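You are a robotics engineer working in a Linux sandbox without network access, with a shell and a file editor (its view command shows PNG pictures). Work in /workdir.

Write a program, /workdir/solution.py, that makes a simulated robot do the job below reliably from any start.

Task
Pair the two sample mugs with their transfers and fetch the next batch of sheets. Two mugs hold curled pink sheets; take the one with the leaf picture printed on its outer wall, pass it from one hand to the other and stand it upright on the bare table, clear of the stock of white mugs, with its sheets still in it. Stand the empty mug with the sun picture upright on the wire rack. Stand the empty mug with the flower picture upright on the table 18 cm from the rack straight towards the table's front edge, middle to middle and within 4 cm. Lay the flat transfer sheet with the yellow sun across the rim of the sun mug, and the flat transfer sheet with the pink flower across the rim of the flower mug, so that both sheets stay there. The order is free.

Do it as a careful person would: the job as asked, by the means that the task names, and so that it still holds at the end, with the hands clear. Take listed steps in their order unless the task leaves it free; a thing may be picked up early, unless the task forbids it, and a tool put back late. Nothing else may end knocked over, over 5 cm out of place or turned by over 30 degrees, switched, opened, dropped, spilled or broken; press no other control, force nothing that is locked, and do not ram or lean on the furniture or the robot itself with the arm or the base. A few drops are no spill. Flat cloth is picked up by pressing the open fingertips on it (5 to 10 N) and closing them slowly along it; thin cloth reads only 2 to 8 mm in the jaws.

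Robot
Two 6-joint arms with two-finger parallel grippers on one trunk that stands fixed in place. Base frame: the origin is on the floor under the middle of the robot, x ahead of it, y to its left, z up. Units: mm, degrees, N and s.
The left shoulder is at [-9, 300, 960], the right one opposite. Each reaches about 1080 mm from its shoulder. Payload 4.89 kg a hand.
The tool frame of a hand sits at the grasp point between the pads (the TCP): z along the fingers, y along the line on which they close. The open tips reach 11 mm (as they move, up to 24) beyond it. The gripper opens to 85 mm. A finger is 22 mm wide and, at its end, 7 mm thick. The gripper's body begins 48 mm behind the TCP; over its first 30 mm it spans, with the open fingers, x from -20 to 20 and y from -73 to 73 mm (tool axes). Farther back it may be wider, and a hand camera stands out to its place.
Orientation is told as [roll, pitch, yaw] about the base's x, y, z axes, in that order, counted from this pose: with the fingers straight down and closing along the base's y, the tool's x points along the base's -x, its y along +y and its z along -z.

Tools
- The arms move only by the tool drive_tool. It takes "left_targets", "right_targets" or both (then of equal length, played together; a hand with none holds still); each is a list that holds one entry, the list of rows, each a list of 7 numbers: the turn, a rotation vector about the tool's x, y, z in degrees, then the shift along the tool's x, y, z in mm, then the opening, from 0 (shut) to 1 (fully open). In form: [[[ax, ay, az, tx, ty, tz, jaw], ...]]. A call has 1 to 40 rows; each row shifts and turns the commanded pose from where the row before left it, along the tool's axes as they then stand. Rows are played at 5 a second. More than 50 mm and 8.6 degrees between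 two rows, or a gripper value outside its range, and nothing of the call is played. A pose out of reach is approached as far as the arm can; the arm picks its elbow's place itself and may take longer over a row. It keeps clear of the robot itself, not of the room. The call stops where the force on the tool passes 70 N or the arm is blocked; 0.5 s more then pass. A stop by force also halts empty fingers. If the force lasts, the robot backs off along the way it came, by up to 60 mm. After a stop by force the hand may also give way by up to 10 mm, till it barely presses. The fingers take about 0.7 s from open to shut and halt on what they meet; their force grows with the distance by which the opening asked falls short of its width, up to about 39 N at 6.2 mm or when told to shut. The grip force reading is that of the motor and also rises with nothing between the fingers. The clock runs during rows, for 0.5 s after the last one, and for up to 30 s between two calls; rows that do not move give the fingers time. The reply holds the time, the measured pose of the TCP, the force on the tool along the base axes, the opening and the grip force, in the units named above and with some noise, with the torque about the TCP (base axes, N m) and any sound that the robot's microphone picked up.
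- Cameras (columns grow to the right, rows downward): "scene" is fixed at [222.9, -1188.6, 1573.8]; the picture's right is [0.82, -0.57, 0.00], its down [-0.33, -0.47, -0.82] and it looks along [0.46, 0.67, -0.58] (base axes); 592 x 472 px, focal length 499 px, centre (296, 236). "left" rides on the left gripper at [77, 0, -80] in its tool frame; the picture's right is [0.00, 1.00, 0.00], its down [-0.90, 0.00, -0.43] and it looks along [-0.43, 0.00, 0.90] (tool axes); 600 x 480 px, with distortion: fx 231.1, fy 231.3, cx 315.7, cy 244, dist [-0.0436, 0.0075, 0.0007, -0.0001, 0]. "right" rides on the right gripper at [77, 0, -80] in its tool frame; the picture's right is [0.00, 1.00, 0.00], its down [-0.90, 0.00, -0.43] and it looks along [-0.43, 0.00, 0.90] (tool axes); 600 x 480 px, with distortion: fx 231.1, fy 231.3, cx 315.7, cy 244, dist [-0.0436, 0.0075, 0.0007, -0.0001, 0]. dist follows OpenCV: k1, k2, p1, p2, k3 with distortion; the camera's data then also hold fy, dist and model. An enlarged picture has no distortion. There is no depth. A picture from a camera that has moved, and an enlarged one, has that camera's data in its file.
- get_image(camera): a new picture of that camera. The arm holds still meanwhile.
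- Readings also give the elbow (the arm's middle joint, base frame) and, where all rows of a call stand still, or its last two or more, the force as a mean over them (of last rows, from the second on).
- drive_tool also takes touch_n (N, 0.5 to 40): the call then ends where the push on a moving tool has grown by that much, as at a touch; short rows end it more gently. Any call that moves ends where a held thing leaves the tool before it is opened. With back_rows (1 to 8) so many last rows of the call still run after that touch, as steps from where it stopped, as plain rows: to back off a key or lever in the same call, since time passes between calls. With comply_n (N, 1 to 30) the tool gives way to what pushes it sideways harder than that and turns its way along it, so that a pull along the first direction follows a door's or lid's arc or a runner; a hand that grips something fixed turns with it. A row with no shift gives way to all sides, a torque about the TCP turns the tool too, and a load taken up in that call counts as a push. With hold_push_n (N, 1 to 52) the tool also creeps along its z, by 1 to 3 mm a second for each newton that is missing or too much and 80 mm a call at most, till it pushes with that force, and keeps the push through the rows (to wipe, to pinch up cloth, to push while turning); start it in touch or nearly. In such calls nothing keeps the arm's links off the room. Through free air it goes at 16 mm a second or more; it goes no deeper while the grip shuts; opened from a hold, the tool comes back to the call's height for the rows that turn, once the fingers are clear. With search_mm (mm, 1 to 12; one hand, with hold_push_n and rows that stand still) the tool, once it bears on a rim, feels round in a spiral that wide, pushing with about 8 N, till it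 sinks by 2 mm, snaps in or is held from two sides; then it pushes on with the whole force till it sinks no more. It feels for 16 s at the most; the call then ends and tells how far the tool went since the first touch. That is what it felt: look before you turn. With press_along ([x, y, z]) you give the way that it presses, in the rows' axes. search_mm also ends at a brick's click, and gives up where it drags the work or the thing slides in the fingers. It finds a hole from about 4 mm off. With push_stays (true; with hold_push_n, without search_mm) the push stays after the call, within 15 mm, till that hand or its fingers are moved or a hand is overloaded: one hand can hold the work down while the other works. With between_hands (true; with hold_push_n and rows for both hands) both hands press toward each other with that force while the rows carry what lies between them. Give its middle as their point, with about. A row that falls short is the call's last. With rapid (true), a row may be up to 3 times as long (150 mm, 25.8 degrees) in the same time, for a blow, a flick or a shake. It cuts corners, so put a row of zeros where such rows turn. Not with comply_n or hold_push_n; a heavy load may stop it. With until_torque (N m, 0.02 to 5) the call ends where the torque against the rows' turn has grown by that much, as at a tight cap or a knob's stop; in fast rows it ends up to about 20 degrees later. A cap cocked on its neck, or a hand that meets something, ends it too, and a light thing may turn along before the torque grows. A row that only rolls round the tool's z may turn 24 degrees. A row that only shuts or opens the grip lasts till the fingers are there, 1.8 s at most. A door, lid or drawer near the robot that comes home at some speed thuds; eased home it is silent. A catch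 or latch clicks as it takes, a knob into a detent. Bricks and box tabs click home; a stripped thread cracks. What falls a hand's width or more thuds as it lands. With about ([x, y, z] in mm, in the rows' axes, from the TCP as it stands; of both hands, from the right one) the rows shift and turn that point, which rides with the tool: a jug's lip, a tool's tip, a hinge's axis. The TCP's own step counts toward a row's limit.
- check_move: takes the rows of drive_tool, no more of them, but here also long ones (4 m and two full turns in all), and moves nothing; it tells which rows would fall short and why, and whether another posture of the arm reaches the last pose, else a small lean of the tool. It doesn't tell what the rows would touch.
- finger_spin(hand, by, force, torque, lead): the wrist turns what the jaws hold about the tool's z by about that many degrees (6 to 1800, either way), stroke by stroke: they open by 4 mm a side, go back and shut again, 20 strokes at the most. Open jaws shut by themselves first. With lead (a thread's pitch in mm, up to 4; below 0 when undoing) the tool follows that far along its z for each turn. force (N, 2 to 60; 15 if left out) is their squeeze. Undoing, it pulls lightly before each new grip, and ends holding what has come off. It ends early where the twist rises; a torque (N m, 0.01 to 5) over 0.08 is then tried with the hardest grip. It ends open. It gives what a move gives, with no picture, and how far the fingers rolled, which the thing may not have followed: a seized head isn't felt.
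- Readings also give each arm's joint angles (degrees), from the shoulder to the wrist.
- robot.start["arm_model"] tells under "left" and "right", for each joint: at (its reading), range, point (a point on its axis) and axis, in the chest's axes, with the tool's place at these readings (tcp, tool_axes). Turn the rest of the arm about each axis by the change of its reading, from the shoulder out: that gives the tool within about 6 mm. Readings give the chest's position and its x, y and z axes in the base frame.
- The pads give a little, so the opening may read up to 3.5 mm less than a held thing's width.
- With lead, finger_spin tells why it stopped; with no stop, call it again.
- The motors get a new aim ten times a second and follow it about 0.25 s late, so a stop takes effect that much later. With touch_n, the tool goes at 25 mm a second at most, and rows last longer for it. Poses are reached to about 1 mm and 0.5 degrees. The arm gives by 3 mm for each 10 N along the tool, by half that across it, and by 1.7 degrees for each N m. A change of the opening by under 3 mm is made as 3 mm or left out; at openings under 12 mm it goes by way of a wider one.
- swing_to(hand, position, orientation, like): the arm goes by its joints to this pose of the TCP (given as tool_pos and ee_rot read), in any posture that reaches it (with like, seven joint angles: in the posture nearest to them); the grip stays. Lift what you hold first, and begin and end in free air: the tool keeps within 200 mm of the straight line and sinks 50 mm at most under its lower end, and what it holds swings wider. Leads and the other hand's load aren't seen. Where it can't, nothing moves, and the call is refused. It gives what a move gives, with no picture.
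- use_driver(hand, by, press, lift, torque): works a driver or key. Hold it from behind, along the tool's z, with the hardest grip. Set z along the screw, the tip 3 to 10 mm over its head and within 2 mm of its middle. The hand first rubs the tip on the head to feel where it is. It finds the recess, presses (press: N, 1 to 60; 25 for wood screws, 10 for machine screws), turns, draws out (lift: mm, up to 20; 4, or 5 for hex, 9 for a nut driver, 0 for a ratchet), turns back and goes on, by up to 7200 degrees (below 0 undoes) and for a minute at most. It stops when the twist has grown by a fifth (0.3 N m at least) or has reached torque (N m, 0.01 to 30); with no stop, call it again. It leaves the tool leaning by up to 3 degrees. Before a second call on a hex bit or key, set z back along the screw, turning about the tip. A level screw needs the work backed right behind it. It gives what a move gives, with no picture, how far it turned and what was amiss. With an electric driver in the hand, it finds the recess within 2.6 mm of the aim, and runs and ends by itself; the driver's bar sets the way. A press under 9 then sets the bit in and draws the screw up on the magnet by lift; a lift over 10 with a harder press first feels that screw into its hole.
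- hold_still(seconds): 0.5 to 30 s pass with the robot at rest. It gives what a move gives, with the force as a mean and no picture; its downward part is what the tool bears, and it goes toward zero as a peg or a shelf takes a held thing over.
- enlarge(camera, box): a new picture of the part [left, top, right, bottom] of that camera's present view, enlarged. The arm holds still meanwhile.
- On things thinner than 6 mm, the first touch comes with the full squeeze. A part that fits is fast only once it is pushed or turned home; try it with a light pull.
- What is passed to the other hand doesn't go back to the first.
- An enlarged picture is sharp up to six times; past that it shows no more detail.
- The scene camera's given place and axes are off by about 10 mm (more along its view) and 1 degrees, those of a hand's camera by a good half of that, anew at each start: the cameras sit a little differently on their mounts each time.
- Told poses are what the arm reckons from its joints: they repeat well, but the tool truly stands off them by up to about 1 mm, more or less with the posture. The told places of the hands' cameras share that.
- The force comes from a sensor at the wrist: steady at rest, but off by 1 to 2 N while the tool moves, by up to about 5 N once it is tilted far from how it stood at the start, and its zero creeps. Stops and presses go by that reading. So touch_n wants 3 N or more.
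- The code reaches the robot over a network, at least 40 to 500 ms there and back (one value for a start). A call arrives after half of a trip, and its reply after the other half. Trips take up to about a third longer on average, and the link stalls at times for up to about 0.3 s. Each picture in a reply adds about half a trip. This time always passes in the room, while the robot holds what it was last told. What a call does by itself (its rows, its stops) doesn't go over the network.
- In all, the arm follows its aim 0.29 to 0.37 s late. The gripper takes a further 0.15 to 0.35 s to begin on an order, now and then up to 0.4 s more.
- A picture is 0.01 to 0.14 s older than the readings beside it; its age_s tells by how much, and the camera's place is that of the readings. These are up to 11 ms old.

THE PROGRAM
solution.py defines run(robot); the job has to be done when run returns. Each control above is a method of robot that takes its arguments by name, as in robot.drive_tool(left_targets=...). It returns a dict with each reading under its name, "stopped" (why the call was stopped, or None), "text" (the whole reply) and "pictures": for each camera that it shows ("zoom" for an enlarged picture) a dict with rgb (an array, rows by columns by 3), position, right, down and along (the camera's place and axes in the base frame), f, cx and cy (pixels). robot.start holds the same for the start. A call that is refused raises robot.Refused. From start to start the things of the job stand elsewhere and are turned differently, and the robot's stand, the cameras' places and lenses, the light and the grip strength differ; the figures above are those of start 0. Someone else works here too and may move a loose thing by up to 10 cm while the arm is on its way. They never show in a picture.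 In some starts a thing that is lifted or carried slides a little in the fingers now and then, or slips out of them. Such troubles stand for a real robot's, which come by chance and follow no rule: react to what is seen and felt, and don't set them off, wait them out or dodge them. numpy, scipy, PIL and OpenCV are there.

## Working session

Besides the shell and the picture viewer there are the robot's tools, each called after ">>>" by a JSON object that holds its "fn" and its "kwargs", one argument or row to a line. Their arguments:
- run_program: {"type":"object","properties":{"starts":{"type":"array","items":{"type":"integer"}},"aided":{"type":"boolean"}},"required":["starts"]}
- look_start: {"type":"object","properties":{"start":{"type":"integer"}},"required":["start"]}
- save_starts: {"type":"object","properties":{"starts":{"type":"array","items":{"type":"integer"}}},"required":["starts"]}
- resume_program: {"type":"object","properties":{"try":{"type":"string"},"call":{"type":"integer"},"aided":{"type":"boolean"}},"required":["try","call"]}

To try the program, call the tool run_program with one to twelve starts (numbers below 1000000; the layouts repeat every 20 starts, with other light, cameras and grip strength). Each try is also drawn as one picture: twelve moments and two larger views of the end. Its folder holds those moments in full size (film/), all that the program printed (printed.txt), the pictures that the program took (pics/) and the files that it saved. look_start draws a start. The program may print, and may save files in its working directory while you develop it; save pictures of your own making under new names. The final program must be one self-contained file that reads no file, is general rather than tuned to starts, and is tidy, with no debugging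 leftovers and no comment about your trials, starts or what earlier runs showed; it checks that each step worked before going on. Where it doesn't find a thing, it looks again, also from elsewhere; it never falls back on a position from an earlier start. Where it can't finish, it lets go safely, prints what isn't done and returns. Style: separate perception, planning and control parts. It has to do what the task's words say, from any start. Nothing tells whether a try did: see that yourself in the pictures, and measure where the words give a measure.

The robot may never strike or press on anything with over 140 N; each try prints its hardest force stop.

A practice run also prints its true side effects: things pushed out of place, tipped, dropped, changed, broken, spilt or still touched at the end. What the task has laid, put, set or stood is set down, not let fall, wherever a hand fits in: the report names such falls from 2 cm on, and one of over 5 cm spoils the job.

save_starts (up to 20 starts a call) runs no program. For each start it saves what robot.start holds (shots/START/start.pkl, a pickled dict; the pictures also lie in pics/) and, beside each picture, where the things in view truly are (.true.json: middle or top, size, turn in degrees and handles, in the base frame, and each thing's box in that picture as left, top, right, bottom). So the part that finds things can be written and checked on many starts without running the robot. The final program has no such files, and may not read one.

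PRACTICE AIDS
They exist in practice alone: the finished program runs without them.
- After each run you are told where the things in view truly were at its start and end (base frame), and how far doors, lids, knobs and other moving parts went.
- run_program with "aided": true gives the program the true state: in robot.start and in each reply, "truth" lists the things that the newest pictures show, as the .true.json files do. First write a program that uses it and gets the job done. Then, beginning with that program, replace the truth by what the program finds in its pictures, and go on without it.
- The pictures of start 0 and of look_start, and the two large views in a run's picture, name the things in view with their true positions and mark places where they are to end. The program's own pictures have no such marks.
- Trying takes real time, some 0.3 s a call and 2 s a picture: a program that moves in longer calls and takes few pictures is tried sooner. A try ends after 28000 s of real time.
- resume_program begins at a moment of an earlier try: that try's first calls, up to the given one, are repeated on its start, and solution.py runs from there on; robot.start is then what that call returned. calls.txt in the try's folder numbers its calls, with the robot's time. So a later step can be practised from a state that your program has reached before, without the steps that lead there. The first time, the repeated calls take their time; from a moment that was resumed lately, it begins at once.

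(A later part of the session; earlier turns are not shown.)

```bash
cd /workdir && cat dev/p2_kin.py dev/p2_plan.py
```

```text
# ======================================================================================
# Planning
# ======================================================================================

class Kinematics:
    """An arm's joint chain, to tell beforehand which poses and turns it can make."""

    FREE = [0, 1, 3, 4, 5, 6]
    LEVER = 5.0                  # mm of error that count as much as a degree

    def __init__(self, model, chest):
        self.zero = np.array(model["at"], float)
        self.limits = np.array(model["range"], float)
        self.points = np.array(model["point"], float) + chest
        self.axes = np.array(model["axis"], float)
        self.tool = Pose(np.array(model["tcp"], float) + chest, np.array(model["tool_axes"]).T)
        self.base = self.points[0]

    def forward(self, joints):
        """The tool's pose and its change with each free joint."""
        R, t = np.eye(3), np.zeros(3)
        points, axes = [], []
        turns = turn(self.axes * (joints - self.zero)[:, None])
        for i in self.FREE:
            points.append(R @ self.points[i] + t)
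            axes.append(R @ self.axes[i])
            t = t + R @ (self.points[i] - turns[i] @ self.points[i])
            R = R @ turns[i]
        pose = Pose(R @ self.tool.p + t, R @ self.tool.R)
        shift = np.radians(np.cross(axes, pose.p - np.array(points)))
        return pose, np.hstack([shift, self.LEVER * np.array(axes)]).T

    def solve(self, pose, joints, rounds=40):
        """Joint angles near the given ones that reach the pose, or None."""
        joints = np.array(joints, float)
        for _ in range(rounds):
            now, jacobian = self.forward(joints)
            error = np.r_[pose.p - now.p, self.LEVER * turn_vector(pose.R @ now.R.T)]
            if np.linalg.norm(error) < 0.5:
                return joints
            step = np.linalg.solve(jacobian.T @ jacobian + 0.02 * np.eye(6), jacobian.T @ error)
            joints[self.FREE] += step * min(1.0, 20.0 / np.abs(step).max())
        return None

    def allows(self, joints, margin=2.0):
        if joints is None:
            return False
        low, high = self.limits[self.FREE].T
        free = joints[self.FREE]
        return bool(np.all(free > low + margin) and np.all(free < high - margin))

    def posture(self, pose, flipped=False):
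        """Elbow-up joint angles for a pose, well inside the arm's limits, or None."""
        bearing = heading_of(pose.p - self.base) * self.axes[0, 2]
        seed = [bearing - 15, 25, 0, 100, 40, -60, 0] if flipped else \
               [bearing - 15, 25, 0, 80, 105, 90, 0]
        spin = heading_of(self.forward(np.array(seed, float))[0].R.T @ pose.R[:, 0])
        seed[6] = -spin
        joints = self.solve(pose, seed)
        if joints is None:
            return None
        joints[6] = wrap(joints[6])
        good = self.allows(joints, 7.0) and joints[3] > 24.0 and \
            (joints[5] < -15.0 if flipped else joints[5] > 25.0)
        return joints if good else None

    def track(self, poses, joints):
        """The joint angles after following the poses, or None if the arm cannot."""
        for pose in poses:
            joints = self.solve(pose, joints, 12)
            if not self.allows(joints, 0.5):
                return None
        return joints


def glide(start, end, step, turn_step, extra_spin=0.0):
    """Poses on the straight way to the end, easing in and out; one for each row."""
    axis = np.cross(start.R[:, 2], end.R[:, 2])
    angle = np.degrees(np.arctan2(np.linalg.norm(axis), start.R[:, 2] @ end.R[:, 2]))
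    swing = unit(axis) * angle if angle > 1e-4 else np.zeros(3)
    spin = heading_of((turn(swing) @ start.R).T @ end.R[:, 0]) + extra_spin
    length = max(np.linalg.norm(end.p - start.p) / step, np.hypot(angle, spin) / turn_step)
    count = max(1, int(length))
    while True:
        index = np.arange(count)
        paces = np.minimum(1.0, np.minimum(index + 1, count - index) / 2.5)
        if paces.sum() >= length:
            break
        count += 1
    return [Pose(start.p + s * (end.p - start.p), turn(s * swing) @ start.R @ turn(s * spin * UP))
            for s in np.cumsum(paces) / paces.sum()]


def plan_way(kinematics, start, joints, targets, step, turn_step):
    """Poses through the targets, spinning the hand the way that its wrist allows."""
    way = []
    for target in targets:
        for extra_spin in (0.0, 360.0, -360.0):
            leg = glide(start, target, step, turn_step, extra_spin)
            after = kinematics.track(leg, joints)
            if after is not None:
                break
        else:
            raise Trouble(f"the arm has no way to {np.round(target.p).tolist()}")
        way += leg
        start, joints = target, after
    return way


# --- Where things go, and by which way ------------------------------------------------

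def goal_of(scene, name):
    """Where the middle of a sample mug's foot is to stand."""
    if not (scene.rack and scene.edge):
        raise Trouble("the rack or the table's edge is not seen")
    if name == "sun":
        return scene.rack.centre
    return at_height(scene.rack.centre - FLOWER_OFFSET * towards(scene.edge.inward), scene.z)


def discs_of_mug(mug):
    if mug.handle is None:
        return [(*mug.rim[:2], MUG_RADIUS + 12.0)]
    handle = mug.rim + (HANDLE_REACH - 14.0) * towards(mug.handle)
    return [(*mug.rim[:2], MUG_RADIUS), (*handle[:2], 14.0)]


def obstacles(scene, without=(), rack=True, sheets=False):
    """Discs (x, y, radius) that cover the things on the table."""
    discs = [(1e4, 1e4, 0.0)]
    for mug in [*scene.stock, *scene.mugs.values()]:
        if not any(mug is thing for thing in without):
            discs += discs_of_mug(mug)
    if rack and scene.rack:
        discs += [(*scene.rack.point(a * 36.0, b * 48.0)[:2], 52.0) for a in (-1, 1) for b in (-1, 1)]
    for sheet in [*scene.laid.values(), *(scene.sheets.values() if sheets else ())]:
        if not any(sheet is thing for thing in without):
            discs.append((*sheet.centre[:2], 58.0))
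    return np.array(discs)


def clearance(points, discs):
    """The distance of each point from the nearest disc."""
    gaps = np.linalg.norm(np.asarray(points)[..., None, :2] - discs[:, :2], axis=-1) - discs[:, 2]
    return gaps.min(-1)


def plan_detour(scene, start, end, radius, discs):
    """The point to go by, so that a thing of this radius passes the discs on a short way."""
    grid = np.arange(-260.0, 261.0, 20.0)
    vias = (start + end) / 2 + np.array([(x, y, 0.0) for x in grid for y in grid])
    vias = vias[[scene.edge.depth(via) >= min(scene.edge.depth(end), 70.0) for via in vias]]
    share = np.linspace(0.0, 1.0, 25)[:, None, None]
    cost = 0.05 * np.linalg.norm(vias - (start + end) / 2, axis=1)
    for terminal in (start, end):
        crowding = np.maximum(0.0, radius + 15.0 - clearance(terminal + share * (vias - terminal), discs))
        cost += np.linalg.norm(vias - terminal, axis=1) * (1.0 + (crowding ** 2).mean(0) / 30.0)
    return vias[cost.argmin()]


def plan_look(kinematics, eye, yaw):
    """A pose with the camera straight above a spot, or as near to that as the arm gets."""
    outward = towards(heading_of(eye - kinematics.base))
    for give in (0.0, 40.0, -40.0, 80.0, -80.0, 160.0, 260.0):
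        for change in (0, -30, 30, -60, 60, -90, 90, -120, 120, -150, 150):
            R = hanging(yaw + change)
            pose = Pose(eye - give * outward - R @ CAMERA_PLACE, R)
            if kinematics.posture(pose) is not None:
                return pose
    raise Trouble("the arm cannot look there")


# --- Carrying a mug by its rim --------------------------------------------------------

def plan_rim_carry(kinematics, scene, mug, goal):
    """The poses at which to take a mug by its rim and to stand it on the goal.

    Its handle ends up away from where the left hand will bring the sheet.
    """
    discs = obstacles(scene, without=[mug], rack=False)
    options = []
    for side in np.arange(0.0, 360.0, 15.0):
        if abs(wrap(side - mug.handle)) < 60:
            continue
        for flip in (-90.0, 90.0):
            for lean in (0.0, 18.0, -18.0):
                R = hanging(side + flip, lean, side + 90.0)
                take = Pose(mug.rim + RIM_RADIUS * towards(side) - RIM_GRIP_DEPTH * UP, R)
                hand = take.p + np.array([(0, 55, -60), (0, -55, -60), CAMERA_PLACE]) @ R.T
                crowding = np.maximum(0.0, 75.0 - clearance(hand, discs)).sum()
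                camera_drop = max(0.0, 80.0 - (R @ CAMERA_PLACE)[2])
                for handle in (np.clip(wrap(mug.handle + 60.0), -65, 65) - 60.0, -120.0, -60.0, 0.0):
                    spin = wrap(handle - mug.handle)
                    put = Pose(goal + RIM_RADIUS * towards(side + spin) +
                               (MUG_HEIGHT - RIM_GRIP_DEPTH) * UP, turn(spin * UP) @ R)
                    options.append((crowding + 3 * abs(lean) + camera_drop + 0.2 * abs(spin) +
                                    0.08 * abs(wrap(side + flip)), take, put, spin))
    for _, take, put, spin in sorted(options, key=lambda option: option[0]):
        postures = [kinematics.posture(shifted(pose, rise * UP))
                    for pose in (take, put) for rise in (0.0, 110.0)]
        if all(joints is not None and abs(joints[6]) < 150 for joints in postures) and \
                abs(postures[2][6] - postures[0][6] + spin) < 90:
            return take, put
    raise Trouble("the mug or its goal is out of reach")


# --- The leaf mug ---------------------------------------------------------------------

def reaching(heading, lean):
    """Tool axes that lean towards a heading with the camera ahead, looking down."""
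    return hanging(heading + 180.0, lean, heading)


def plan_body_grip(kinematics, mug, neighbours, lift):
    """The pose that takes a mug across its top, with the handle under the hand."""
    discs = np.array([(1e4, 1e4, 0.0)] + [(*other.rim[:2], MUG_RADIUS) for other in neighbours
                                          if other.rim[2] > mug.rim[2] - 40])
    corners = np.array([(x, y) for x in (-19.0, 10.0) for y in (-52.0, 52.0)])
    options = []
    for offset in np.arange(-42.0, 43.0, 3.0):
        heading = mug.handle + 180.0 + offset
        fingers = mug.rim + corners @ np.array([towards(heading), towards(heading + 90.0)])
        options.append((0.03 * abs(offset) - min(clearance(fingers, discs).min(), 15.0), heading))
    for _, heading in sorted(options):
        for lean in (28.0, 34.0):
            pose = Pose(mug.rim - BODY_GRIP_DEPTH * UP, reaching(heading, lean))
            if all(kinematics.posture(shifted(pose, rise * UP)) is not None for rise in (0.0, lift)):
                return pose
    raise Trouble("the leaf mug is out of reach")


def side_grip(rim, heading):
    """The pose that takes a mug's body from the side, camera up, below the other hand."""
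    z = level(heading, 15.0)[:, 2]
    y = towards(heading - 90.0)
    return Pose(rim - SIDE_GRIP_DEPTH * UP, np.column_stack([np.cross(y, z), y, z]))


def plan_handover(right, left, scene, grip):
    """The right hand's pose and the left hand's heading, low over the bare table."""
    discs = obstacles(scene, without=[scene.mugs.get("leaf")], sheets=True)
    spots = [scene.edge.place(depth, y) for depth in np.arange(160.0, 330.0, 20.0)
             for y in np.arange(-40.0, 220.0, 20.0)]
    middle = (right.base + left.base) / 2 + (500.0, 40.0, 0.0)
    for spot in sorted(spots, key=lambda spot: apart(spot, middle) +
                       5 * max(0.0, 110.0 - clearance(spot, discs))):
        rim = spot + (HANDOVER_HEIGHT + MUG_HEIGHT) * UP
        for heading in (-58.0, -50.0, -42.0):
            spin = heading + 180.0 - heading_of(grip.R[:, 2])
            give = Pose(rim - BODY_GRIP_DEPTH * UP, turn(spin * UP) @ grip.R)
            take = side_grip(rim, heading)
            if right.posture(give) is not None and all(
                    left.posture(shifted(take, -back * towards(heading)), True) is not None
                    for back in (0.0, 90.0)):
                return give, heading
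    raise Trouble("there is no place to pass the mug")


def plan_leaf_place(left, scene):
    """A bare spot for the leaf mug, out of the way of the rest of the job, and a heading."""
    rack = goal_of(scene, "sun")
    discs = obstacles(scene, without=[scene.mugs.get("leaf")], sheets=True)
    spots = [scene.edge.place(depth, y) for depth in np.arange(360.0, 560.0, 20.0)
             for y in np.arange(120.0, 420.0, 20.0)]

    def cost(spot):
        room = min(clearance(spot, discs), scene.map.clearance(spot))
        return apart(spot, rack + (40.0, 310.0, 0.0)) + 3 * max(0.0, 110.0 - room)

    for spot in sorted(spots, key=cost):
        heading = heading_of(spot - left.base) - 12.0
        if left.posture(side_grip(spot + MUG_HEIGHT * UP, heading), True) is not None:
            return spot, heading
    raise Trouble("there is no free place for the leaf mug")


# --- The flat sheets ------------------------------------------------------------------

def squared_to(sheet, heading):
    """The same sheet, described from the side that runs nearest to a heading."""
    quarters = int(round((heading - sheet.angle) / 90.0))
    return Rectangle(sheet.centre, sheet.angle + 90.0 * quarters, np.roll(sheet.size, quarters))


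def overhangs(sheet, edge):
    """Whether a sheet lies over the edge so that the left hand can take it."""
    sheet = squared_to(sheet, edge.inward)
    corner = sheet.point(-sheet.size[0] / 2, sheet.size[1] / 2)
    return abs(sheet.angle - edge.inward) < 7 and -edge.depth(corner) > OVERHANG - 5


def plan_slide(kinematics, scene, sheet):
    """The poses of the fingertips that slide a sheet part way over the front edge."""
    edge = scene.edge
    discs = obstacles(scene, without=[sheet], sheets=True)
    upright = obstacles(scene, rack=False)
    sheet = squared_to(sheet, edge.inward)
    depth = sheet.size[0] / 2 - OVERHANG

    def pressing(centre, angle, inset):
        return Pose(centre + inset * towards(angle) + TIP_REACH * UP, hanging(angle))

    inset = 20.0 if clearance(sheet.point(20.0, 0.0), upright) > 60 else 8.0
    ends = [edge.place(depth, y) for y in np.arange(-260.0, -90.0, 10.0)]
    for end in sorted(ends, key=lambda end: abs(end[1] + 200.0) +
                      5 * max(0.0, 110.0 - clearance(end, discs))):
        via = plan_detour(scene, sheet.centre, end, 58.0, discs)
        poses = [pressing(sheet.centre, sheet.angle, inset), pressing(via, edge.inward, inset),
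                 pressing(end, edge.inward, inset)]
        if all(kinematics.posture(pose) is not None for pose in poses):
            return poses
    raise Trouble("the sheet is out of reach")


def plan_sheet_grip(sheet, edge):
    """The pose that takes the overhanging left corner by its faces, between table and stand."""
    sheet = squared_to(sheet, edge.inward)
    pinch = sheet.point(8.5 - sheet.size[0] / 2, sheet.size[1] / 2 - 7.0) - 2.0 * UP
    return backed(Pose(pinch, level(edge.inward - 83.0, 15.0, 15.0)), TIP_REACH - 8.0)


def laying_heading(left, mug, discs):
    """A heading from which the left hand reaches the rim, clear of the other things."""
    straight = heading_of(mug.rim - left.base) - 15.0

    def cost(heading):
        along, aside = towards(heading), towards(heading + 90.0)
        hand = [mug.rim - back * along - 32.0 * aside for back in range(100, 380, 40)]
        hand.append(mug.rim - 135.0 * along + 25.0 * aside)
        return abs(heading - straight) + 2 * max(0.0, 70.0 - clearance(hand, discs).min())

    for heading in sorted(np.arange(-84.0, -20.0, 3.0), key=cost):
        poses = [Pose(mug.rim - back * towards(heading) - 32.0 * towards(heading + 90.0) + rise * UP,
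                      level(heading)) for back, rise in ((55, 0), (55, 90), (125, 0), (125, 110))]
        if all(left.posture(pose, True) is not None for pose in poses):
            return heading
    raise Trouble("the mug is out of the left hand's reach")


def laying_pose(rim, heading, ahead, aside):
    """The pose that centres a sheet on a rim, as far as the lower finger clears the mug.

    The sheet's middle lies `ahead` of the TCP and `aside` to its left.
    """
    from_tip = np.array([ahead - TIP_REACH, max(aside - FINGER_WIDTH / 2, 0.0)])
    shortfall = max(0.0, MUG_RADIUS + 3.0 - np.linalg.norm(from_tip))
    ahead, aside = np.array([ahead, aside]) + shortfall * unit(from_tip)
    return Pose(rim - ahead * towards(heading) - aside * towards(heading + 90.0) + 2.0 * UP,
                level(heading))


def sheet_in_hand(pose, sheet):
    """How far the sheet's middle lies ahead of the TCP, and to its left."""
    heading = heading_of(pose.R[:, 2])
    return (sheet.centre - pose.p) @ towards(heading), (sheet.centre - pose.p) @ towards(heading + 90.0)
```

```bash
cd /workdir && cat dev/p1_vision.py
```

```text
# ======================================================================================
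# Perception
# ======================================================================================

@dataclass
class Mug:
    rim: np.ndarray              # the middle of its rim
    strength: float = 0.0        # how plainly the rim shows
    handle: float | None = None  # the heading of its handle


@dataclass
class Rectangle:
    centre: np.ndarray
    angle: float
    size: np.ndarray             # along its angle, and across it

    def point(self, along, across):
        return self.centre + along * towards(self.angle) + across * towards(self.angle + 90.0)


@dataclass
class Edge:
    point: np.ndarray
    inward: float                # the heading from the edge into the table

    def depth(self, point):
        """How far a point lies behind the edge."""
        return float((point - self.point) @ towards(self.inward))

    def place(self, depth, y):
        """The point of the table at this depth, straight behind the edge's point at y."""
        along = towards(self.inward + 90.0)
        return self.point + along * (y - self.point[1]) / along[1] + depth * towards(self.inward)


class Mount:
    """How a hand's camera truly sits, against its told place, and what the gripper hides."""

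    def __init__(self):
        self.error = np.zeros(6)
        self.hidden = None

    def correct(self, told, error=None):
        error = self.error if error is None else error
        return Pose(told.p + told.R @ error[:3], told.R @ turn(error[3:]))

    def learn_gripper(self, views):
        """The gripper is what stays dark in all pictures and joins their lower border."""
        stack = np.array([cv2.blur(view.rgb.max(2), (3, 3)) for view in views])
        dark = (stack.max(0) < 0.62 * np.median(stack)).astype(np.uint8)
        dark = cv2.morphologyEx(dark, cv2.MORPH_CLOSE, np.ones((15, 15), np.uint8))
        labels, _ = ndimage.label(dark)
        gripper = np.isin(labels, labels[-1][labels[-1] > 0]).astype(np.uint8)
        self.hidden = cv2.dilate(gripper, np.ones((17, 17), np.uint8)) > 0


class View:
    """A picture with its camera."""

    def __init__(self, picture, mount):
        self.rgb = np.asarray(picture["rgb"], np.float32)
        self.mount = mount
        self.told = Pose(np.array(picture["position"], float),
                         np.column_stack([picture["right"], picture["down"], picture["along"]]))
        self.focus = np.array([picture["f"], picture.get("fy", picture["f"])])
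        self.centre = np.array([picture["cx"], picture["cy"]]) - 0.5
        self.lens = np.array(picture.get("dist", np.zeros(5)), float)

    @property
    def eye(self):
        return self.mount.correct(self.told).p

    def local(self, points):
        """Points in the camera's own axes."""
        pose = self.mount.correct(self.told)
        return (points - pose.p) @ pose.R

    def pixels(self, points):
        local = self.local(points)
        depth = np.where(local[..., 2] > 5, local[..., 2], np.nan)
        x, y = local[..., 0] / depth, local[..., 1] / depth
        k1, k2, p1, p2, k3 = self.lens
        r2 = x * x + y * y
        radial = 1 + r2 * (k1 + r2 * (k2 + r2 * k3))
        bent = np.stack([x * radial + 2 * p1 * x * y + p2 * (r2 + 2 * x * x),
                         y * radial + p1 * (r2 + 2 * y * y) + 2 * p2 * x * y], -1)
        return np.nan_to_num(bent * self.focus + self.centre, nan=-99.0).clip(-99, 9999)

    def colours(self, points):
        """The colour seen towards each point; NaN outside the picture and behind the gripper."""
        image = self.rgb.copy()
        if self.mount.hidden is not None:
            image[self.mount.hidden] = np.nan
        pixels = self.pixels(points).astype(np.float32)
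        found = cv2.remap(image, pixels.reshape(-1, pixels.shape[-2], 2), None, cv2.INTER_LINEAR,
                          borderMode=cv2.BORDER_CONSTANT, borderValue=(np.nan,) * 3)
        return found.reshape(points.shape)

    def paleness(self, points):
        """The blue channel's logarithm: high on white things and steel, low on wood."""
        return np.log(self.colours(points)[..., 2] + 12.0)


class Plane:
    """A level grid of points, onto which pictures are straightened."""

    def __init__(self, low, high, z, cell):
        self.cell = cell
        xs, ys = np.arange(low[0], high[0], cell), np.arange(low[1], high[1], cell)
        self.points = np.stack([*np.meshgrid(xs, ys, indexing="ij"),
                                np.full((len(xs), len(ys)), float(z))], -1)

    @classmethod
    def around(cls, point, reach, cell):
        return cls(point - reach, point + reach, point[2], cell)

    def place(self, index):
        return self.points[0, 0] + self.cell * np.array([index[0], index[1], 0.0])

    def read(self, image, points):
        index = (np.asarray(points)[..., :2] - self.points[0, 0, :2]) / self.cell
        flat = ndimage.map_coordinates(image, index.reshape(-1, 2).T, order=1)
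        return flat.reshape(index.shape[:-1])

    def moved(self, image, offset):
        """The image, each cell showing what lies at this offset from it."""
        matrix = np.array([[1, 0, -offset[1] / self.cell], [0, 1, -offset[0] / self.cell]])
        return cv2.warpAffine(image, matrix, image.shape[::-1], borderValue=np.nan)

    def peaks(self, score, least, spacing):
        """The cells of the local maxima, best first."""
        best = ndimage.maximum_filter(score, int(2 * spacing / self.cell) | 1)
        cells = np.argwhere((score >= best) & (score > least))
        return sorted(map(tuple, cells), key=lambda cell: -score[cell])


def mean_seen(values, axis=0, prior=1e-6):
    """The mean of what is not NaN, drawn towards zero by `prior` unseen values."""
    values = np.asarray(values)
    return np.nansum(values, axis) / (np.isfinite(values).sum(axis) + prior)


def smooth(image, sigma):
    """A blur that passes over NaN."""
    seen = np.isfinite(image).astype(np.float32)
    total = cv2.GaussianBlur(np.nan_to_num(image).astype(np.float32), (0, 0), sigma)
    return total / (cv2.GaussianBlur(seen, (0, 0), sigma) + 1e-6)


def peak_place(values):
    """The place of each row's maximum, between the samples, and its height."""
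    values = np.nan_to_num(values, nan=-9.0)
    best = values[:, 1:-1].argmax(1) + 1
    left, middle, right = (values[np.arange(len(values)), best + k] for k in (-1, 0, 1))
    shift = 0.5 * (left - right) / np.minimum(left - 2 * middle + right, -1e-9)
    real = (middle >= left) & (middle >= right) & (np.minimum(left, right) > -9.0)
    return best + shift.clip(-0.5, 0.5), np.where(real, middle, -9.0)


def warmth(colours):
    """About a third on wood, near zero on white, grey and black."""
    return (colours[..., 0] - colours[..., 2]) / (colours[..., 0] + colours[..., 2] + 25.0)


def is_wood(colours):
    return warmth(colours) > 0.16


def inks(colours, white):
    """Which of the colours are yellow, pink and green print on a white ground."""
    red, green, blue = np.moveaxis(colours / white, -1, 0)
    return {"sun": (green - blue > 0.2 * green) & (red > 0.95 * green) & (red > 0.6),
            "flower": (red - green > 0.17 * red) & (blue > 0.95 * green) & (red > 0.5),
            "leaf": (green - red > 0.16 * green) & (green > 1.04 * blue) & (green > 0.2)}


# --- The table, and the camera's mount ------------------------------------------------

def sweep_table_height(views, low, high):
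    """The height at which the straightened pictures of the wood agree best."""
    def agreement(z):
        points = Plane(low, high, z, 8.0).points
        images = [warmth(view.colours(points)) for view in views]
        images = np.array([np.where(np.isfinite(i), smooth(i, 1.2) - smooth(i, 5), np.nan)
                           for i in images])
        count = np.isfinite(images).sum(0)
        power = np.nansum(images ** 2, 0)
        return (np.nansum(images, 0) ** 2 - power).sum() / ((count - 1) * power).sum()
    lowest_eye = min(view.eye[2] for view in views)
    return max(np.arange(lowest_eye - 520, lowest_eye - 130, 8.0), key=agreement)


def match_texture(views, plane, search):
    """Spots of the table top that two views share: their numbers and rays, in camera axes."""
    half, reach = 16, int(search / plane.cell)
    details, spots, usable = [], [], []
    for view in views:
        colours = view.colours(plane.points)
        grey = np.log(colours.mean(-1) + 20.0)
        detail = np.nan_to_num(smooth(grey, 0.9) - smooth(grey, 6.0)) * np.isfinite(grey)
        steep = np.linalg.norm(plane.points - view.eye, axis=-1) < \
            1.75 * (view.eye[2] - plane.points[0, 0, 2])
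        good = ndimage.minimum_filter(np.isfinite(grey) & steep, 2 * half + 1) & \
            (smooth(is_wood(colours).astype(np.float32), 22.0) > 0.4)
        border = half + reach + 1
        good[:border] = good[-border:] = good[:, :border] = good[:, -border:] = False
        detail = np.tanh(detail / 0.08).astype(np.float32)
        corners = cv2.goodFeaturesToTrack(detail, 220, 0.002, 12, mask=good.astype(np.uint8),
                                          blockSize=17)
        details.append(detail)
        usable.append(good)
        spots.append([] if corners is None else corners[:, 0, ::-1].astype(int))
    matches = []
    for a, view in enumerate(views):
        for b in range(a + 1, len(views)):
            for i, j in (spot for spot in spots[a] if usable[b][tuple(spot)]):
                wide = half + reach
                fit = cv2.matchTemplate(details[b][i - wide:i + wide + 1, j - wide:j + wide + 1],
                                        details[a][i - half:i + half + 1, j - half:j + half + 1],
                                        cv2.TM_CCOEFF_NORMED)
                row, column = np.unravel_index(fit.argmax(), fit.shape)
                cell, height = peak_place(np.array([fit[:, column], fit[row]]))
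                if height.min() > 0.6:
                    matches.append((a, b, view.local(plane.place((i, j))),
                                    views[b].local(plane.place(cell - reach + (i, j)))))
    return [np.array(column) for column in zip(*matches)]


def calibrate(views, mount, low, high):
    """Fit the camera's mount and the table's height so that all views agree; gives the height."""
    mount.learn_gripper(views)
    state = np.r_[mount.error, sweep_table_height(views, low, high)]
    for search, scale in ((34.0, 3.0), (12.0, 1.0), (6.0, 0.6)):
        matches = match_texture(views, Plane(low, high, state[6], 1.4), search)
        if not matches or len(matches[0]) < 30:
            raise Trouble("too little of the table top is seen")

        def misfit(state):
            poses = [mount.correct(view.told, state[:6]) for view in views]
            eyes, axes = (np.array(part) for part in zip(*poses))
            hits = []
            for index, rays in zip(matches[:2], matches[2:]):
                rays = np.einsum("nij,nj->ni", axes[index], rays)
                hits.append(eyes[index] + rays * ((state[6] - eyes[index, 2]) / rays[:, 2])[:, None])
            return np.r_[(hits[0] - hits[1])[:, :2].ravel(), state[:3] / 10.0, state[3:6]]

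        state = least_squares(misfit, state, loss="soft_l1", f_scale=scale).x
        state = least_squares(misfit, state, loss="cauchy", f_scale=scale).x
        mount.error = state[:6]
    return float(state[6])


class TableMap:
    """Where the table top is bare."""

    def __init__(self, views, low, high, z):
        self.plane = Plane(low, high, z, 2.0)
        colours = np.array([view.colours(self.plane.points) for view in views])
        wood = ndimage.binary_opening(is_wood(colours), np.ones((1, 3, 3))).any(0)
        labels, _ = ndimage.label(ndimage.binary_closing(wood, np.ones((11, 11))))
        if not labels.any():
            raise Trouble("no table top is seen")
        self.bare = labels == np.bincount(labels[labels > 0]).argmax()
        self.room = ndimage.distance_transform_edt(self.bare) * self.plane.cell

    def clearance(self, point):
        return float(self.plane.read(self.room, point))


def find_front_edge(views, table_map):
    """The outer side of the dark band along the near border of the wood."""
    columns = np.flatnonzero(table_map.bare.any(0))
    border = table_map.plane.points[table_map.bare.argmax(0)[columns], columns]
    near = border[border[:, 0] < np.percentile(border[:, 0], 25) + 12]
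    edge = Edge(np.median(near, 0), 0.0)
    depths = np.arange(-36.0, 14.0, 0.5)
    found = []
    for view in (view for view in views if edge.depth(view.eye) > 20):
        starts = np.array([edge.place(0.0, y) for y in near[::3, 1]])
        starts = starts[np.abs(starts[:, 1] - view.eye[1]) < 260]
        if len(starts) == 0:
            continue
        grey = view.colours(starts[:, None] + depths[:, None] * towards(edge.inward)).mean(-1)
        place, height = peak_place(-ndimage.gaussian_filter1d(grey, 2.0, order=1))
        depth = depths[0] + 0.5 * place
        found += list((starts + depth[:, None] * towards(edge.inward))[height > 4.0])
    if len(found) < 12:
        return None
    x, y, z = np.array(found).T
    middle = np.median(y)
    offset, slope = least_squares(lambda line: line[0] + line[1] * (y - middle) - x,
                                  [np.median(x), 0.0], loss="cauchy").x
    return Edge(np.array([offset, middle, z[0]]), -np.degrees(np.arctan(slope)))


# --- Mugs -----------------------------------------------------------------------------

def find_rims(views, plane):
    """The mugs whose rims lie in a plane: thin pale rings of the right size."""
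    ridges = []
    for view in views:
        pale = view.paleness(plane.points).astype(np.float32)
        for spoke in towards(np.arange(0.0, 360.0, 15.0)):
            inner, rim, outer = (plane.moved(pale, (RIM_RADIUS + step) * spoke)
                                 for step in (-6.5, 0.0, 6.5))
            ridges.append((rim - np.maximum(inner, outer)).clip(-0.05, 0.12) / 0.12)
    score = smooth(mean_seen(ridges, prior=8.0), 0.7)
    return [Mug(plane.points[cell], float(score[cell])) for cell in plane.peaks(score, 0.25, 40.0)]


def fit_rim(views, guess, search=7.0, height_doubt=1.0):
    """The middle of a rim near the guess, from its pale crest; None if there is none."""
    spokes = towards(np.arange(0.0, 360.0, 4.0))
    rim = np.array(guess, float)
    for reach in (search, 4.0, 3.0):
        radii = RIM_RADIUS + np.arange(-reach - 7, reach + 7.1, 0.5)
        eyes, rays = [], []
        for view in views:
            pale = view.paleness(rim + spokes[:, None] * radii[:, None])
            pale = ndimage.gaussian_filter1d(pale, 2.0)
            crest = pale[:, 10:-10] - 0.5 * (pale[:, :-20] + pale[:, 20:])
            place, height = peak_place(crest[:, 4:-4])
            points = (rim + spokes * (radii[14] + 0.5 * place)[:, None])[height > 0.06]
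            eyes += [view.eye] * len(points)
            rays += list(points - view.eye)
        if len(rays) < 35:
            return None
        eyes, rays = np.array(eyes), np.array(rays)

        def misfit(rim):
            hits = eyes + rays * ((rim[2] - eyes[:, 2]) / rays[:, 2])[:, None]
            return np.linalg.norm(hits - rim, axis=1) - RIM_RADIUS

        rim = least_squares(lambda rim: np.r_[misfit(rim), 0.3 * (rim[2] - guess[2]) / height_doubt],
                            rim, loss="soft_l1", f_scale=0.4).x
    return rim if (np.abs(misfit(rim)) < 1.0).sum() >= max(35, 0.55 * len(rays)) else None


def behind_mugs(points, eye, mugs):
    """Which of the points are hidden from the eye by one of the mugs."""
    hidden = np.zeros(points.shape[:-1], bool)
    sight = eye - points
    for mug in mugs:
        to_rim = mug.rim - points
        first = np.maximum((to_rim[..., 2] - MUG_HEIGHT) / sight[..., 2], 0.0)
        last = to_rim[..., 2] / sight[..., 2]
        nearest = (to_rim * sight)[..., :2].sum(-1) / ((sight[..., :2] ** 2).sum(-1) + 1e-9)
        share = np.minimum(np.maximum(nearest, first), last)[..., None]
        miss = np.linalg.norm((to_rim - share * sight)[..., :2], axis=-1)
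        hidden |= (last > first) & (miss < MUG_RADIUS + 1.5)
    return hidden


def read_prints(views, mug, mugs):
    """The area of each ink on the mug's outer wall, in mm2, from the view that shows most."""
    spokes = towards(np.arange(0.0, 360.0, 3.0))
    wall = mug.rim + MUG_RADIUS * spokes - np.arange(12.0, 74.0, 2.0)[:, None, None] * UP
    others = [other for other in mugs if other is not mug and apart(other.rim, mug.rim) < 350]
    areas = {"sun": 0.0, "flower": 0.0, "leaf": 0.0}
    for view in views:
        sight = view.eye - wall
        facing = (sight * spokes).sum(-1) / np.linalg.norm(sight, axis=-1) > 0.27
        colours = view.colours(wall)
        colours = colours[facing & np.isfinite(colours[..., 0]) &
                          ~behind_mugs(wall, view.eye, others)]
        if len(colours) < 120:
            continue
        white = np.median(colours[colours[:, 2] >= np.median(colours[:, 2])], 0)
        if abs(warmth(white)) < 0.15:
            for name, inked in inks(colours, white).items():
                areas[name] = max(areas[name], 4.2 * inked.sum())
    return areas


def find_printed(views, mugs, name):
    """The mug with this picture on its outer wall, or None."""
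    def evidence(mug):
        areas = read_prints(views, mug, mugs)
        return areas[name] - (3.0 * areas["flower"] if name == "sun" else 0.0)
    scores = [evidence(mug) for mug in mugs]
    return mugs[int(np.argmax(scores))] if scores and max(scores) > 110.0 else None


def find_handle(views, mug, mugs):
    """The heading at which a pale bow stands out from the mug's wall."""
    headings = np.arange(0.0, 360.0, 3.0)
    arc = np.radians(np.arange(15.0, 100.0, 6.0))[:, None]
    bow = mug.rim + towards(headings)[:, None] * (MUG_RADIUS + 31.0 * np.sin(arc)) - \
        UP * (46.0 - 32.0 * np.cos(arc))
    aside = 10.5 * towards(headings + 90.0)[:, None]
    others = [other for other in mugs if 30 < apart(other.rim, mug.rim) < 250]
    ridges = []
    for view in views:
        ridge = view.paleness(bow) - np.maximum(view.paleness(bow - aside),
                                                view.paleness(bow + aside))
        ridge[behind_mugs(bow, view.eye, others + [mug])] = np.nan
        ridges.append(ridge.clip(-0.1, 0.35))
    score = mean_seen(np.hstack(ridges), 1, prior=2.0 * len(views))
    return float(wrap(headings[ndimage.gaussian_filter1d(score, 1.0, mode="wrap").argmax()]))


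def holds_sheets(view, mug):
    """Whether pink paper shows in the mug's mouth."""
    spokes = towards(np.arange(0.0, 360.0, 5.0))
    white = mean_seen(view.colours(mug.rim + RIM_RADIUS * spokes))
    mouth = view.colours(mug.rim + np.arange(4.0, 33.0, 2.0)[:, None, None] * spokes) / white
    return (mouth[..., 0] > 1.1 * mouth[..., 1]).mean() > 0.04


# --- The rack and the flat sheets -----------------------------------------------------

def outline(angle, size, inset=0.0, count=12):
    """Points along a rectangle's four sides, from its middle, and each side's outward way."""
    normals = towards(angle + np.arange(0.0, 360.0, 90.0))
    halves = np.tile(size, 2) / 2
    spread = np.linspace(-0.8, 0.8, count)[:, None]
    sides = [normal * (half - inset) + spread * other * np.cross(UP, normal)
             for normal, half, other in zip(normals, halves, np.roll(halves, 1))]
    return np.array(sides), normals


def side_means(plane, image, sides):
    """For each cell and side, the image's mean along that side of a rectangle about the cell."""
    reach = int(np.abs(sides).max() / plane.cell) + 2
    means = []
    for side in sides:
        kernel = np.zeros((2 * reach + 1, 2 * reach + 1), np.float32)
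        cells = np.rint(side[:, :2] / plane.cell).astype(int) + reach
        np.add.at(kernel, tuple(cells.T), 1.0 / len(side))
        means.append(cv2.filter2D(image, -1, kernel, borderType=cv2.BORDER_CONSTANT))
    return np.array(means)


def find_rack(views, plane):
    """The rack: a frame of thin bright wires in the plane, with wood around it; or None."""
    wires, woods = [], []
    for view in views:
        colours = view.colours(plane.points)
        pale = np.log(colours[..., 2] + 12.0)
        thin = cv2.morphologyEx(np.nan_to_num(pale, nan=6.0), cv2.MORPH_TOPHAT, np.ones((5, 5)))
        wires.append(np.where(np.isfinite(pale), ((thin - 0.12) / 0.3).clip(0, 1), np.nan))
        woods.append(np.where(np.isfinite(pale), is_wood(colours), np.nan))
    wire = smooth(mean_seen(wires, prior=0.3), 1.3)
    wood = smooth(mean_seen(woods), 2.0)
    density = smooth(wire * wood, 40.0 / plane.cell)
    best, rack = 0.1, None
    for cell in plane.peaks(density, 0.3 * density.max(), 100.0)[:3]:
        near = tuple(slice(max(0, i - int(190 / plane.cell)), i + int(190 / plane.cell)) for i in cell)
        for angle in np.arange(-90.0, 90.0, 3.0):
            frame, _ = outline(angle, RACK_SIZE, count=30)
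            around, _ = outline(angle, RACK_SIZE, inset=-12.0, count=30)
            sides = side_means(plane, wire[near], frame) * side_means(plane, wood[near], around) - \
                0.5 * side_means(plane, wire[near], around)
            score = np.sort(sides, 0)[:3].mean(0)
            if score.max() > best:
                best = score.max()
                rack = Rectangle(plane.points[near][np.unravel_index(score.argmax(), score.shape)],
                                 float(angle), np.array(RACK_SIZE))
    return rack


def fit_sheet(views, guess):
    """The sheet near the guess, from the steps in paleness at its sides; or None."""
    best, most = None, 0
    for size in (SHEET_SIZE, SHEET_SIZE[::-1]):
        sheet = Rectangle(guess.centre.copy(), guess.angle, np.array(size))
        for reach in (10.0, 4.0):
            steps = np.arange(-reach - 4, reach + 4.1, 0.5)
            sides, normals = outline(sheet.angle, sheet.size, count=20)
            starts, side = sheet.centre + sides.reshape(-1, 3), np.repeat(np.arange(4), 20)
            points, which = [], []
            for view in views:
                blue = view.colours(starts[:, None] + steps[:, None] * normals[side, None])[..., 2]
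                fall = -ndimage.gaussian_filter1d(blue, 2.0, order=1, truncate=3.0)
                place, height = peak_place(fall[:, 7:-7])
                seen = height > 3.0
                points += list((starts + (steps[7] + 0.5 * place)[:, None] * normals[side])[seen])
                which += list(side[seen])
            if len(points) < 30:
                break
            points, which = np.array(points), np.array(which)

            def misfit(state):
                outward = towards(state[2] + 90.0 * which)[:, :2]
                return ((points[:, :2] - state[:2]) * outward).sum(1) - sheet.size[which % 2] / 2

            fit = least_squares(misfit, [*sheet.centre[:2], sheet.angle], loss="soft_l1", f_scale=0.7)
            sheet.centre[:2], sheet.angle = fit.x[:2], float(fit.x[2])
        else:
            support = np.exp(-(fit.fun / 1.8) ** 2).sum()
            if support > max(most, 24.0):
                best, most = sheet, support
    return best


def sheet_print(views, sheet):
    """The name of the picture on a sheet, or None if it shows neither."""
    grid = np.linspace(-36.0, 36.0, 37)
    face = sheet.point(grid[:, None, None], grid[None, :, None])
    shares = {"sun": [], "flower": []}
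    for view in views:
        colours = view.colours(face).reshape(-1, 3)
        if np.isfinite(colours).mean() > 0.85:
            colours = colours[np.isfinite(colours[:, 0])]
            white = np.median(colours, 0)
            for name in shares:
                shares[name].append(inks(colours, white)[name].mean() * (abs(warmth(white)) < 0.15))
    sun, flower = (np.median(shares[name] or [0.0]) for name in ("sun", "flower"))
    if flower > 0.05 and flower > sun:
        return "flower"
    return "sun" if sun > 0.03 else None


def find_sheets(views, plane):
    """The flat sheets that lie in a plane, by the names of their pictures."""
    pale = smooth(mean_seen([view.colours(plane.points)[..., 2] / 255.0 for view in views]), 1.0)
    square = np.full(2, np.mean(SHEET_SIZE))
    angles = np.arange(-45.0, 45.0, 5.0)
    scores = []
    for angle in angles:
        inside = side_means(plane, pale, outline(angle, square, inset=6.0)[0])
        outside = side_means(plane, pale, outline(angle, square, inset=-6.0)[0])
        scores.append((inside - outside).mean(0) - 0.5 * (inside.max(0) - inside.min(0)))
    scores = np.array(scores)
    sheets = {}
    for cell in plane.peaks(scores.max(0), 0.08, 40.0)[:8]:
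        guess = Rectangle(plane.points[cell], angles[scores[(slice(None), *cell)].argmax()], square)
        sheet = fit_sheet(views, guess)
        name = sheet and sheet_print(views, sheet)
        if name:
            sheets.setdefault(name, sheet)
    return sheets


# --- The whole table ------------------------------------------------------------------

class Scene:
    """What is known of the table and the things of the job."""

    LOW, HIGH = np.array([200.0, -640.0]), np.array([1120.0, 460.0])    # the area surveyed

    def __init__(self, views, z, before=None):
        self.z = z
        self.map = TableMap(views, self.LOW, self.HIGH, z)
        self.edge = find_front_edge(views, self.map)
        self.rack = find_rack(views, self.plane(RACK_HEIGHT))
        self.sheets = find_sheets(views, self.plane(0.0))       # those on the table
        self.laid = {}                                          # those on a mug
        self.mugs = {}
        standing = find_rims(views, self.plane(MUG_HEIGHT))
        if self.rack:
            on_rack = Plane.around(self.rack.centre + MUG_HEIGHT * UP, 130.0, 2.0)
            standing += find_rims(views, on_rack)
        standing += find_rims(views, self.plane(2 * MUG_HEIGHT))
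        standing = [mug for mug in standing if not any(
            apart(mug.rim, other.rim) < 50 and abs(mug.rim[2] - other.rim[2]) < 50 and
            other.strength > mug.strength for other in standing)]
        for name in ("sun", "flower", "leaf"):
            mug = find_printed(views, standing, name)
            if mug:
                mug.handle = find_handle(views, mug, standing)
                self.mugs[name] = mug
        self.stock = [mug for mug in standing if not any(mug is m for m in self.mugs.values())]
        if before:
            self.add_covered_mugs(views, before.mugs)

    def plane(self, height):
        return Plane(self.LOW, self.HIGH, self.z + height, 2.0)

    def add_covered_mugs(self, views, known):
        """A mug whose rim is hidden by its sheet is where it was, if the sheet lies there."""
        for name in ("sun", "flower"):
            if name in known and name not in self.sheets:
                sheet = find_sheets(views, Plane.around(known[name].rim, 200.0, 2.0)).get(name)
                if sheet:
                    self.laid[name] = sheet
                    self.mugs[name] = known[name] if apart(sheet.centre, known[name].rim) < 35 \
                        else Mug(sheet.centre, handle=known[name].handle)

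    def missing(self):
        """What the job needs and is not seen."""
        found = {"the table's front edge": self.edge, "the rack": self.rack}
        for name in ("sun", "flower"):
            found[f"the {name} mug"] = self.mugs.get(name)
            found[f"the {name} sheet"] = self.sheets.get(name) or self.laid.get(name)
        return [name for name, thing in found.items() if thing is None]
```

>>> {"fn": "run_program", "kwargs": {
  "starts": [0]
}}

```text
start 0: the program ran to its end; ended at 336 s after 148 calls; force stops 0; side effects: none; picture: runs/009_start0/film.png
truly, at the start (base frame, mm): leaf holder mug middle [806.0, -875.0, 903.0], turned 128.0 degrees; work table top [686.0, 255.0, 760.0], turned -90.0 degrees; sun mug middle [647.0, -410.0, 808.0], turned 0.0 degrees; cooling rack top [750.0, -161.0, 780.0], turned -90.0 degrees; sun transfer sheet middle [470.0, -400.0, 760.0], its own corners [[419.0, -361.0, 760.0], [428.0, -449.0, 760.0], [521.0, -439.0, 760.0], [512.0, -351.0, 760.0]], 100% lying open; flower mug middle [860.0, -397.0, 808.0], turned -23.0 degrees; flower transfer sheet middle [460.0, -260.0, 760.0], its own corners [[420.0, -210.0, 760.0], [407.0, -297.0, 760.0], [500.0, -310.0, 760.0], [513.0, -223.0, 760.0]], 100% lying open; wire cooling rack middle [750.0, -161.0, 770.0], turned -90.0 degrees; blank mug middle [484.0, -746.0, 808.0], turned -49.0 degrees; blank mug middle [474.0, -831.0, 808.0], turned -138.0 degrees; tape strip middle [582.0, -826.0, 934.0], its own corners [[569.0, -803.0, 932.0], [560.0, -811.0, 932.0], [595.0, -849.0, 937.0], [604.0, -841.0, 937.0]], 100% lying open; blank mug middle [463.0, -915.0, 808.0], turned -121.0 degrees; blank mug middle [482.0, -661.0,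 808.0], turned -53.0 degrees; tape strip middle [615.0, -861.0, 951.0], its own corners [[604.0, -841.0, 937.0], [596.0, -849.0, 937.0], [625.0, -881.0, 966.0], [634.0, -872.0, 966.0]], 100% lying open; blank mug middle [481.0, -992.0, 808.0], turned -128.0 degrees
truly, at the end (base frame, mm): leaf holder mug middle [800.0, 130.0, 808.0], turned -32.0 degrees; sun mug middle [764.0, -163.0, 828.0], turned 0.0 degrees; cooling rack top [750.0, -161.0, 780.0], turned -90.0 degrees; sun transfer sheet middle [744.0, -161.0, 876.0], its own corners [[683.0, -139.0, 875.0], [718.0, -220.0, 875.0], [804.0, -182.0, 875.0], [770.0, -102.0, 875.0]], 100% lying open; flower mug middle [585.0, -168.0, 808.0], turned -24.0 degrees; flower transfer sheet middle [566.0, -159.0, 856.0], its own corners [[505.0, -138.0, 855.0], [541.0, -218.0, 855.0], [627.0, -180.0, 855.0], [591.0, -100.0, 855.0]], 100% lying open; wire cooling rack middle [750.0, -161.0, 770.0], turned -90.0 degrees; blank mug middle [510.0, -557.0, 808.0], turned 44.0 degrees; blank mug middle [592.0, -543.0, 808.0], turned 45.0 degrees; blank mug middle [675.0, -530.0, 808.0], turned 39.0 degrees; mug press middle [715.0, 727.0, 827.0], turned -90.0 degrees; leaf transfer sheet middle [767.0, 146.0, 815.0], its own corners [[766.0, 109.0, 767.0], [791.0, 174.0, 768.0], [794.0, 174.0, 862.0], [769.0, 108.0, 861.0]], 8% lying open; leaf transfer sheet middle [771.0, 146.0, 815.0], its own corners [[766.0, 109.0, 768.0], [794.0, 173.0, 767.0], [801.0, 171.0, 861.0], [771.0, 107.0, 862.0]], 11% lying open; hills transfer sheet middle [775.0, 143.0, 816.0], its own corners [[769.0, 108.0, 767.0], [794.0, 173.0, 767.0], [805.0, 169.0, 860.0], [780.0, 103.0, 860.0]], 16% lying open; blank mug middle [733.0, -552.0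, 808.0], turned -131.0 degrees; blank mug middle [584.0, -625.0, 808.0], turned 44.0 degrees
truly, parts that move: temperature dial turns from -55 (shut) to 55 (open) degrees: -0 at the start, -0 to -0 on the way, -0 at the end; tape roll turns from 0 (shut) to 360 (open) degrees: 3.3 at the start, 3.3 to 3.3 on the way, 3.3 at the end; brown gift box lid turns from 0 (shut) to 125 (open) degrees: -0 at the start, -0 to -0 on the way, -0 at the end
The job is done.
```

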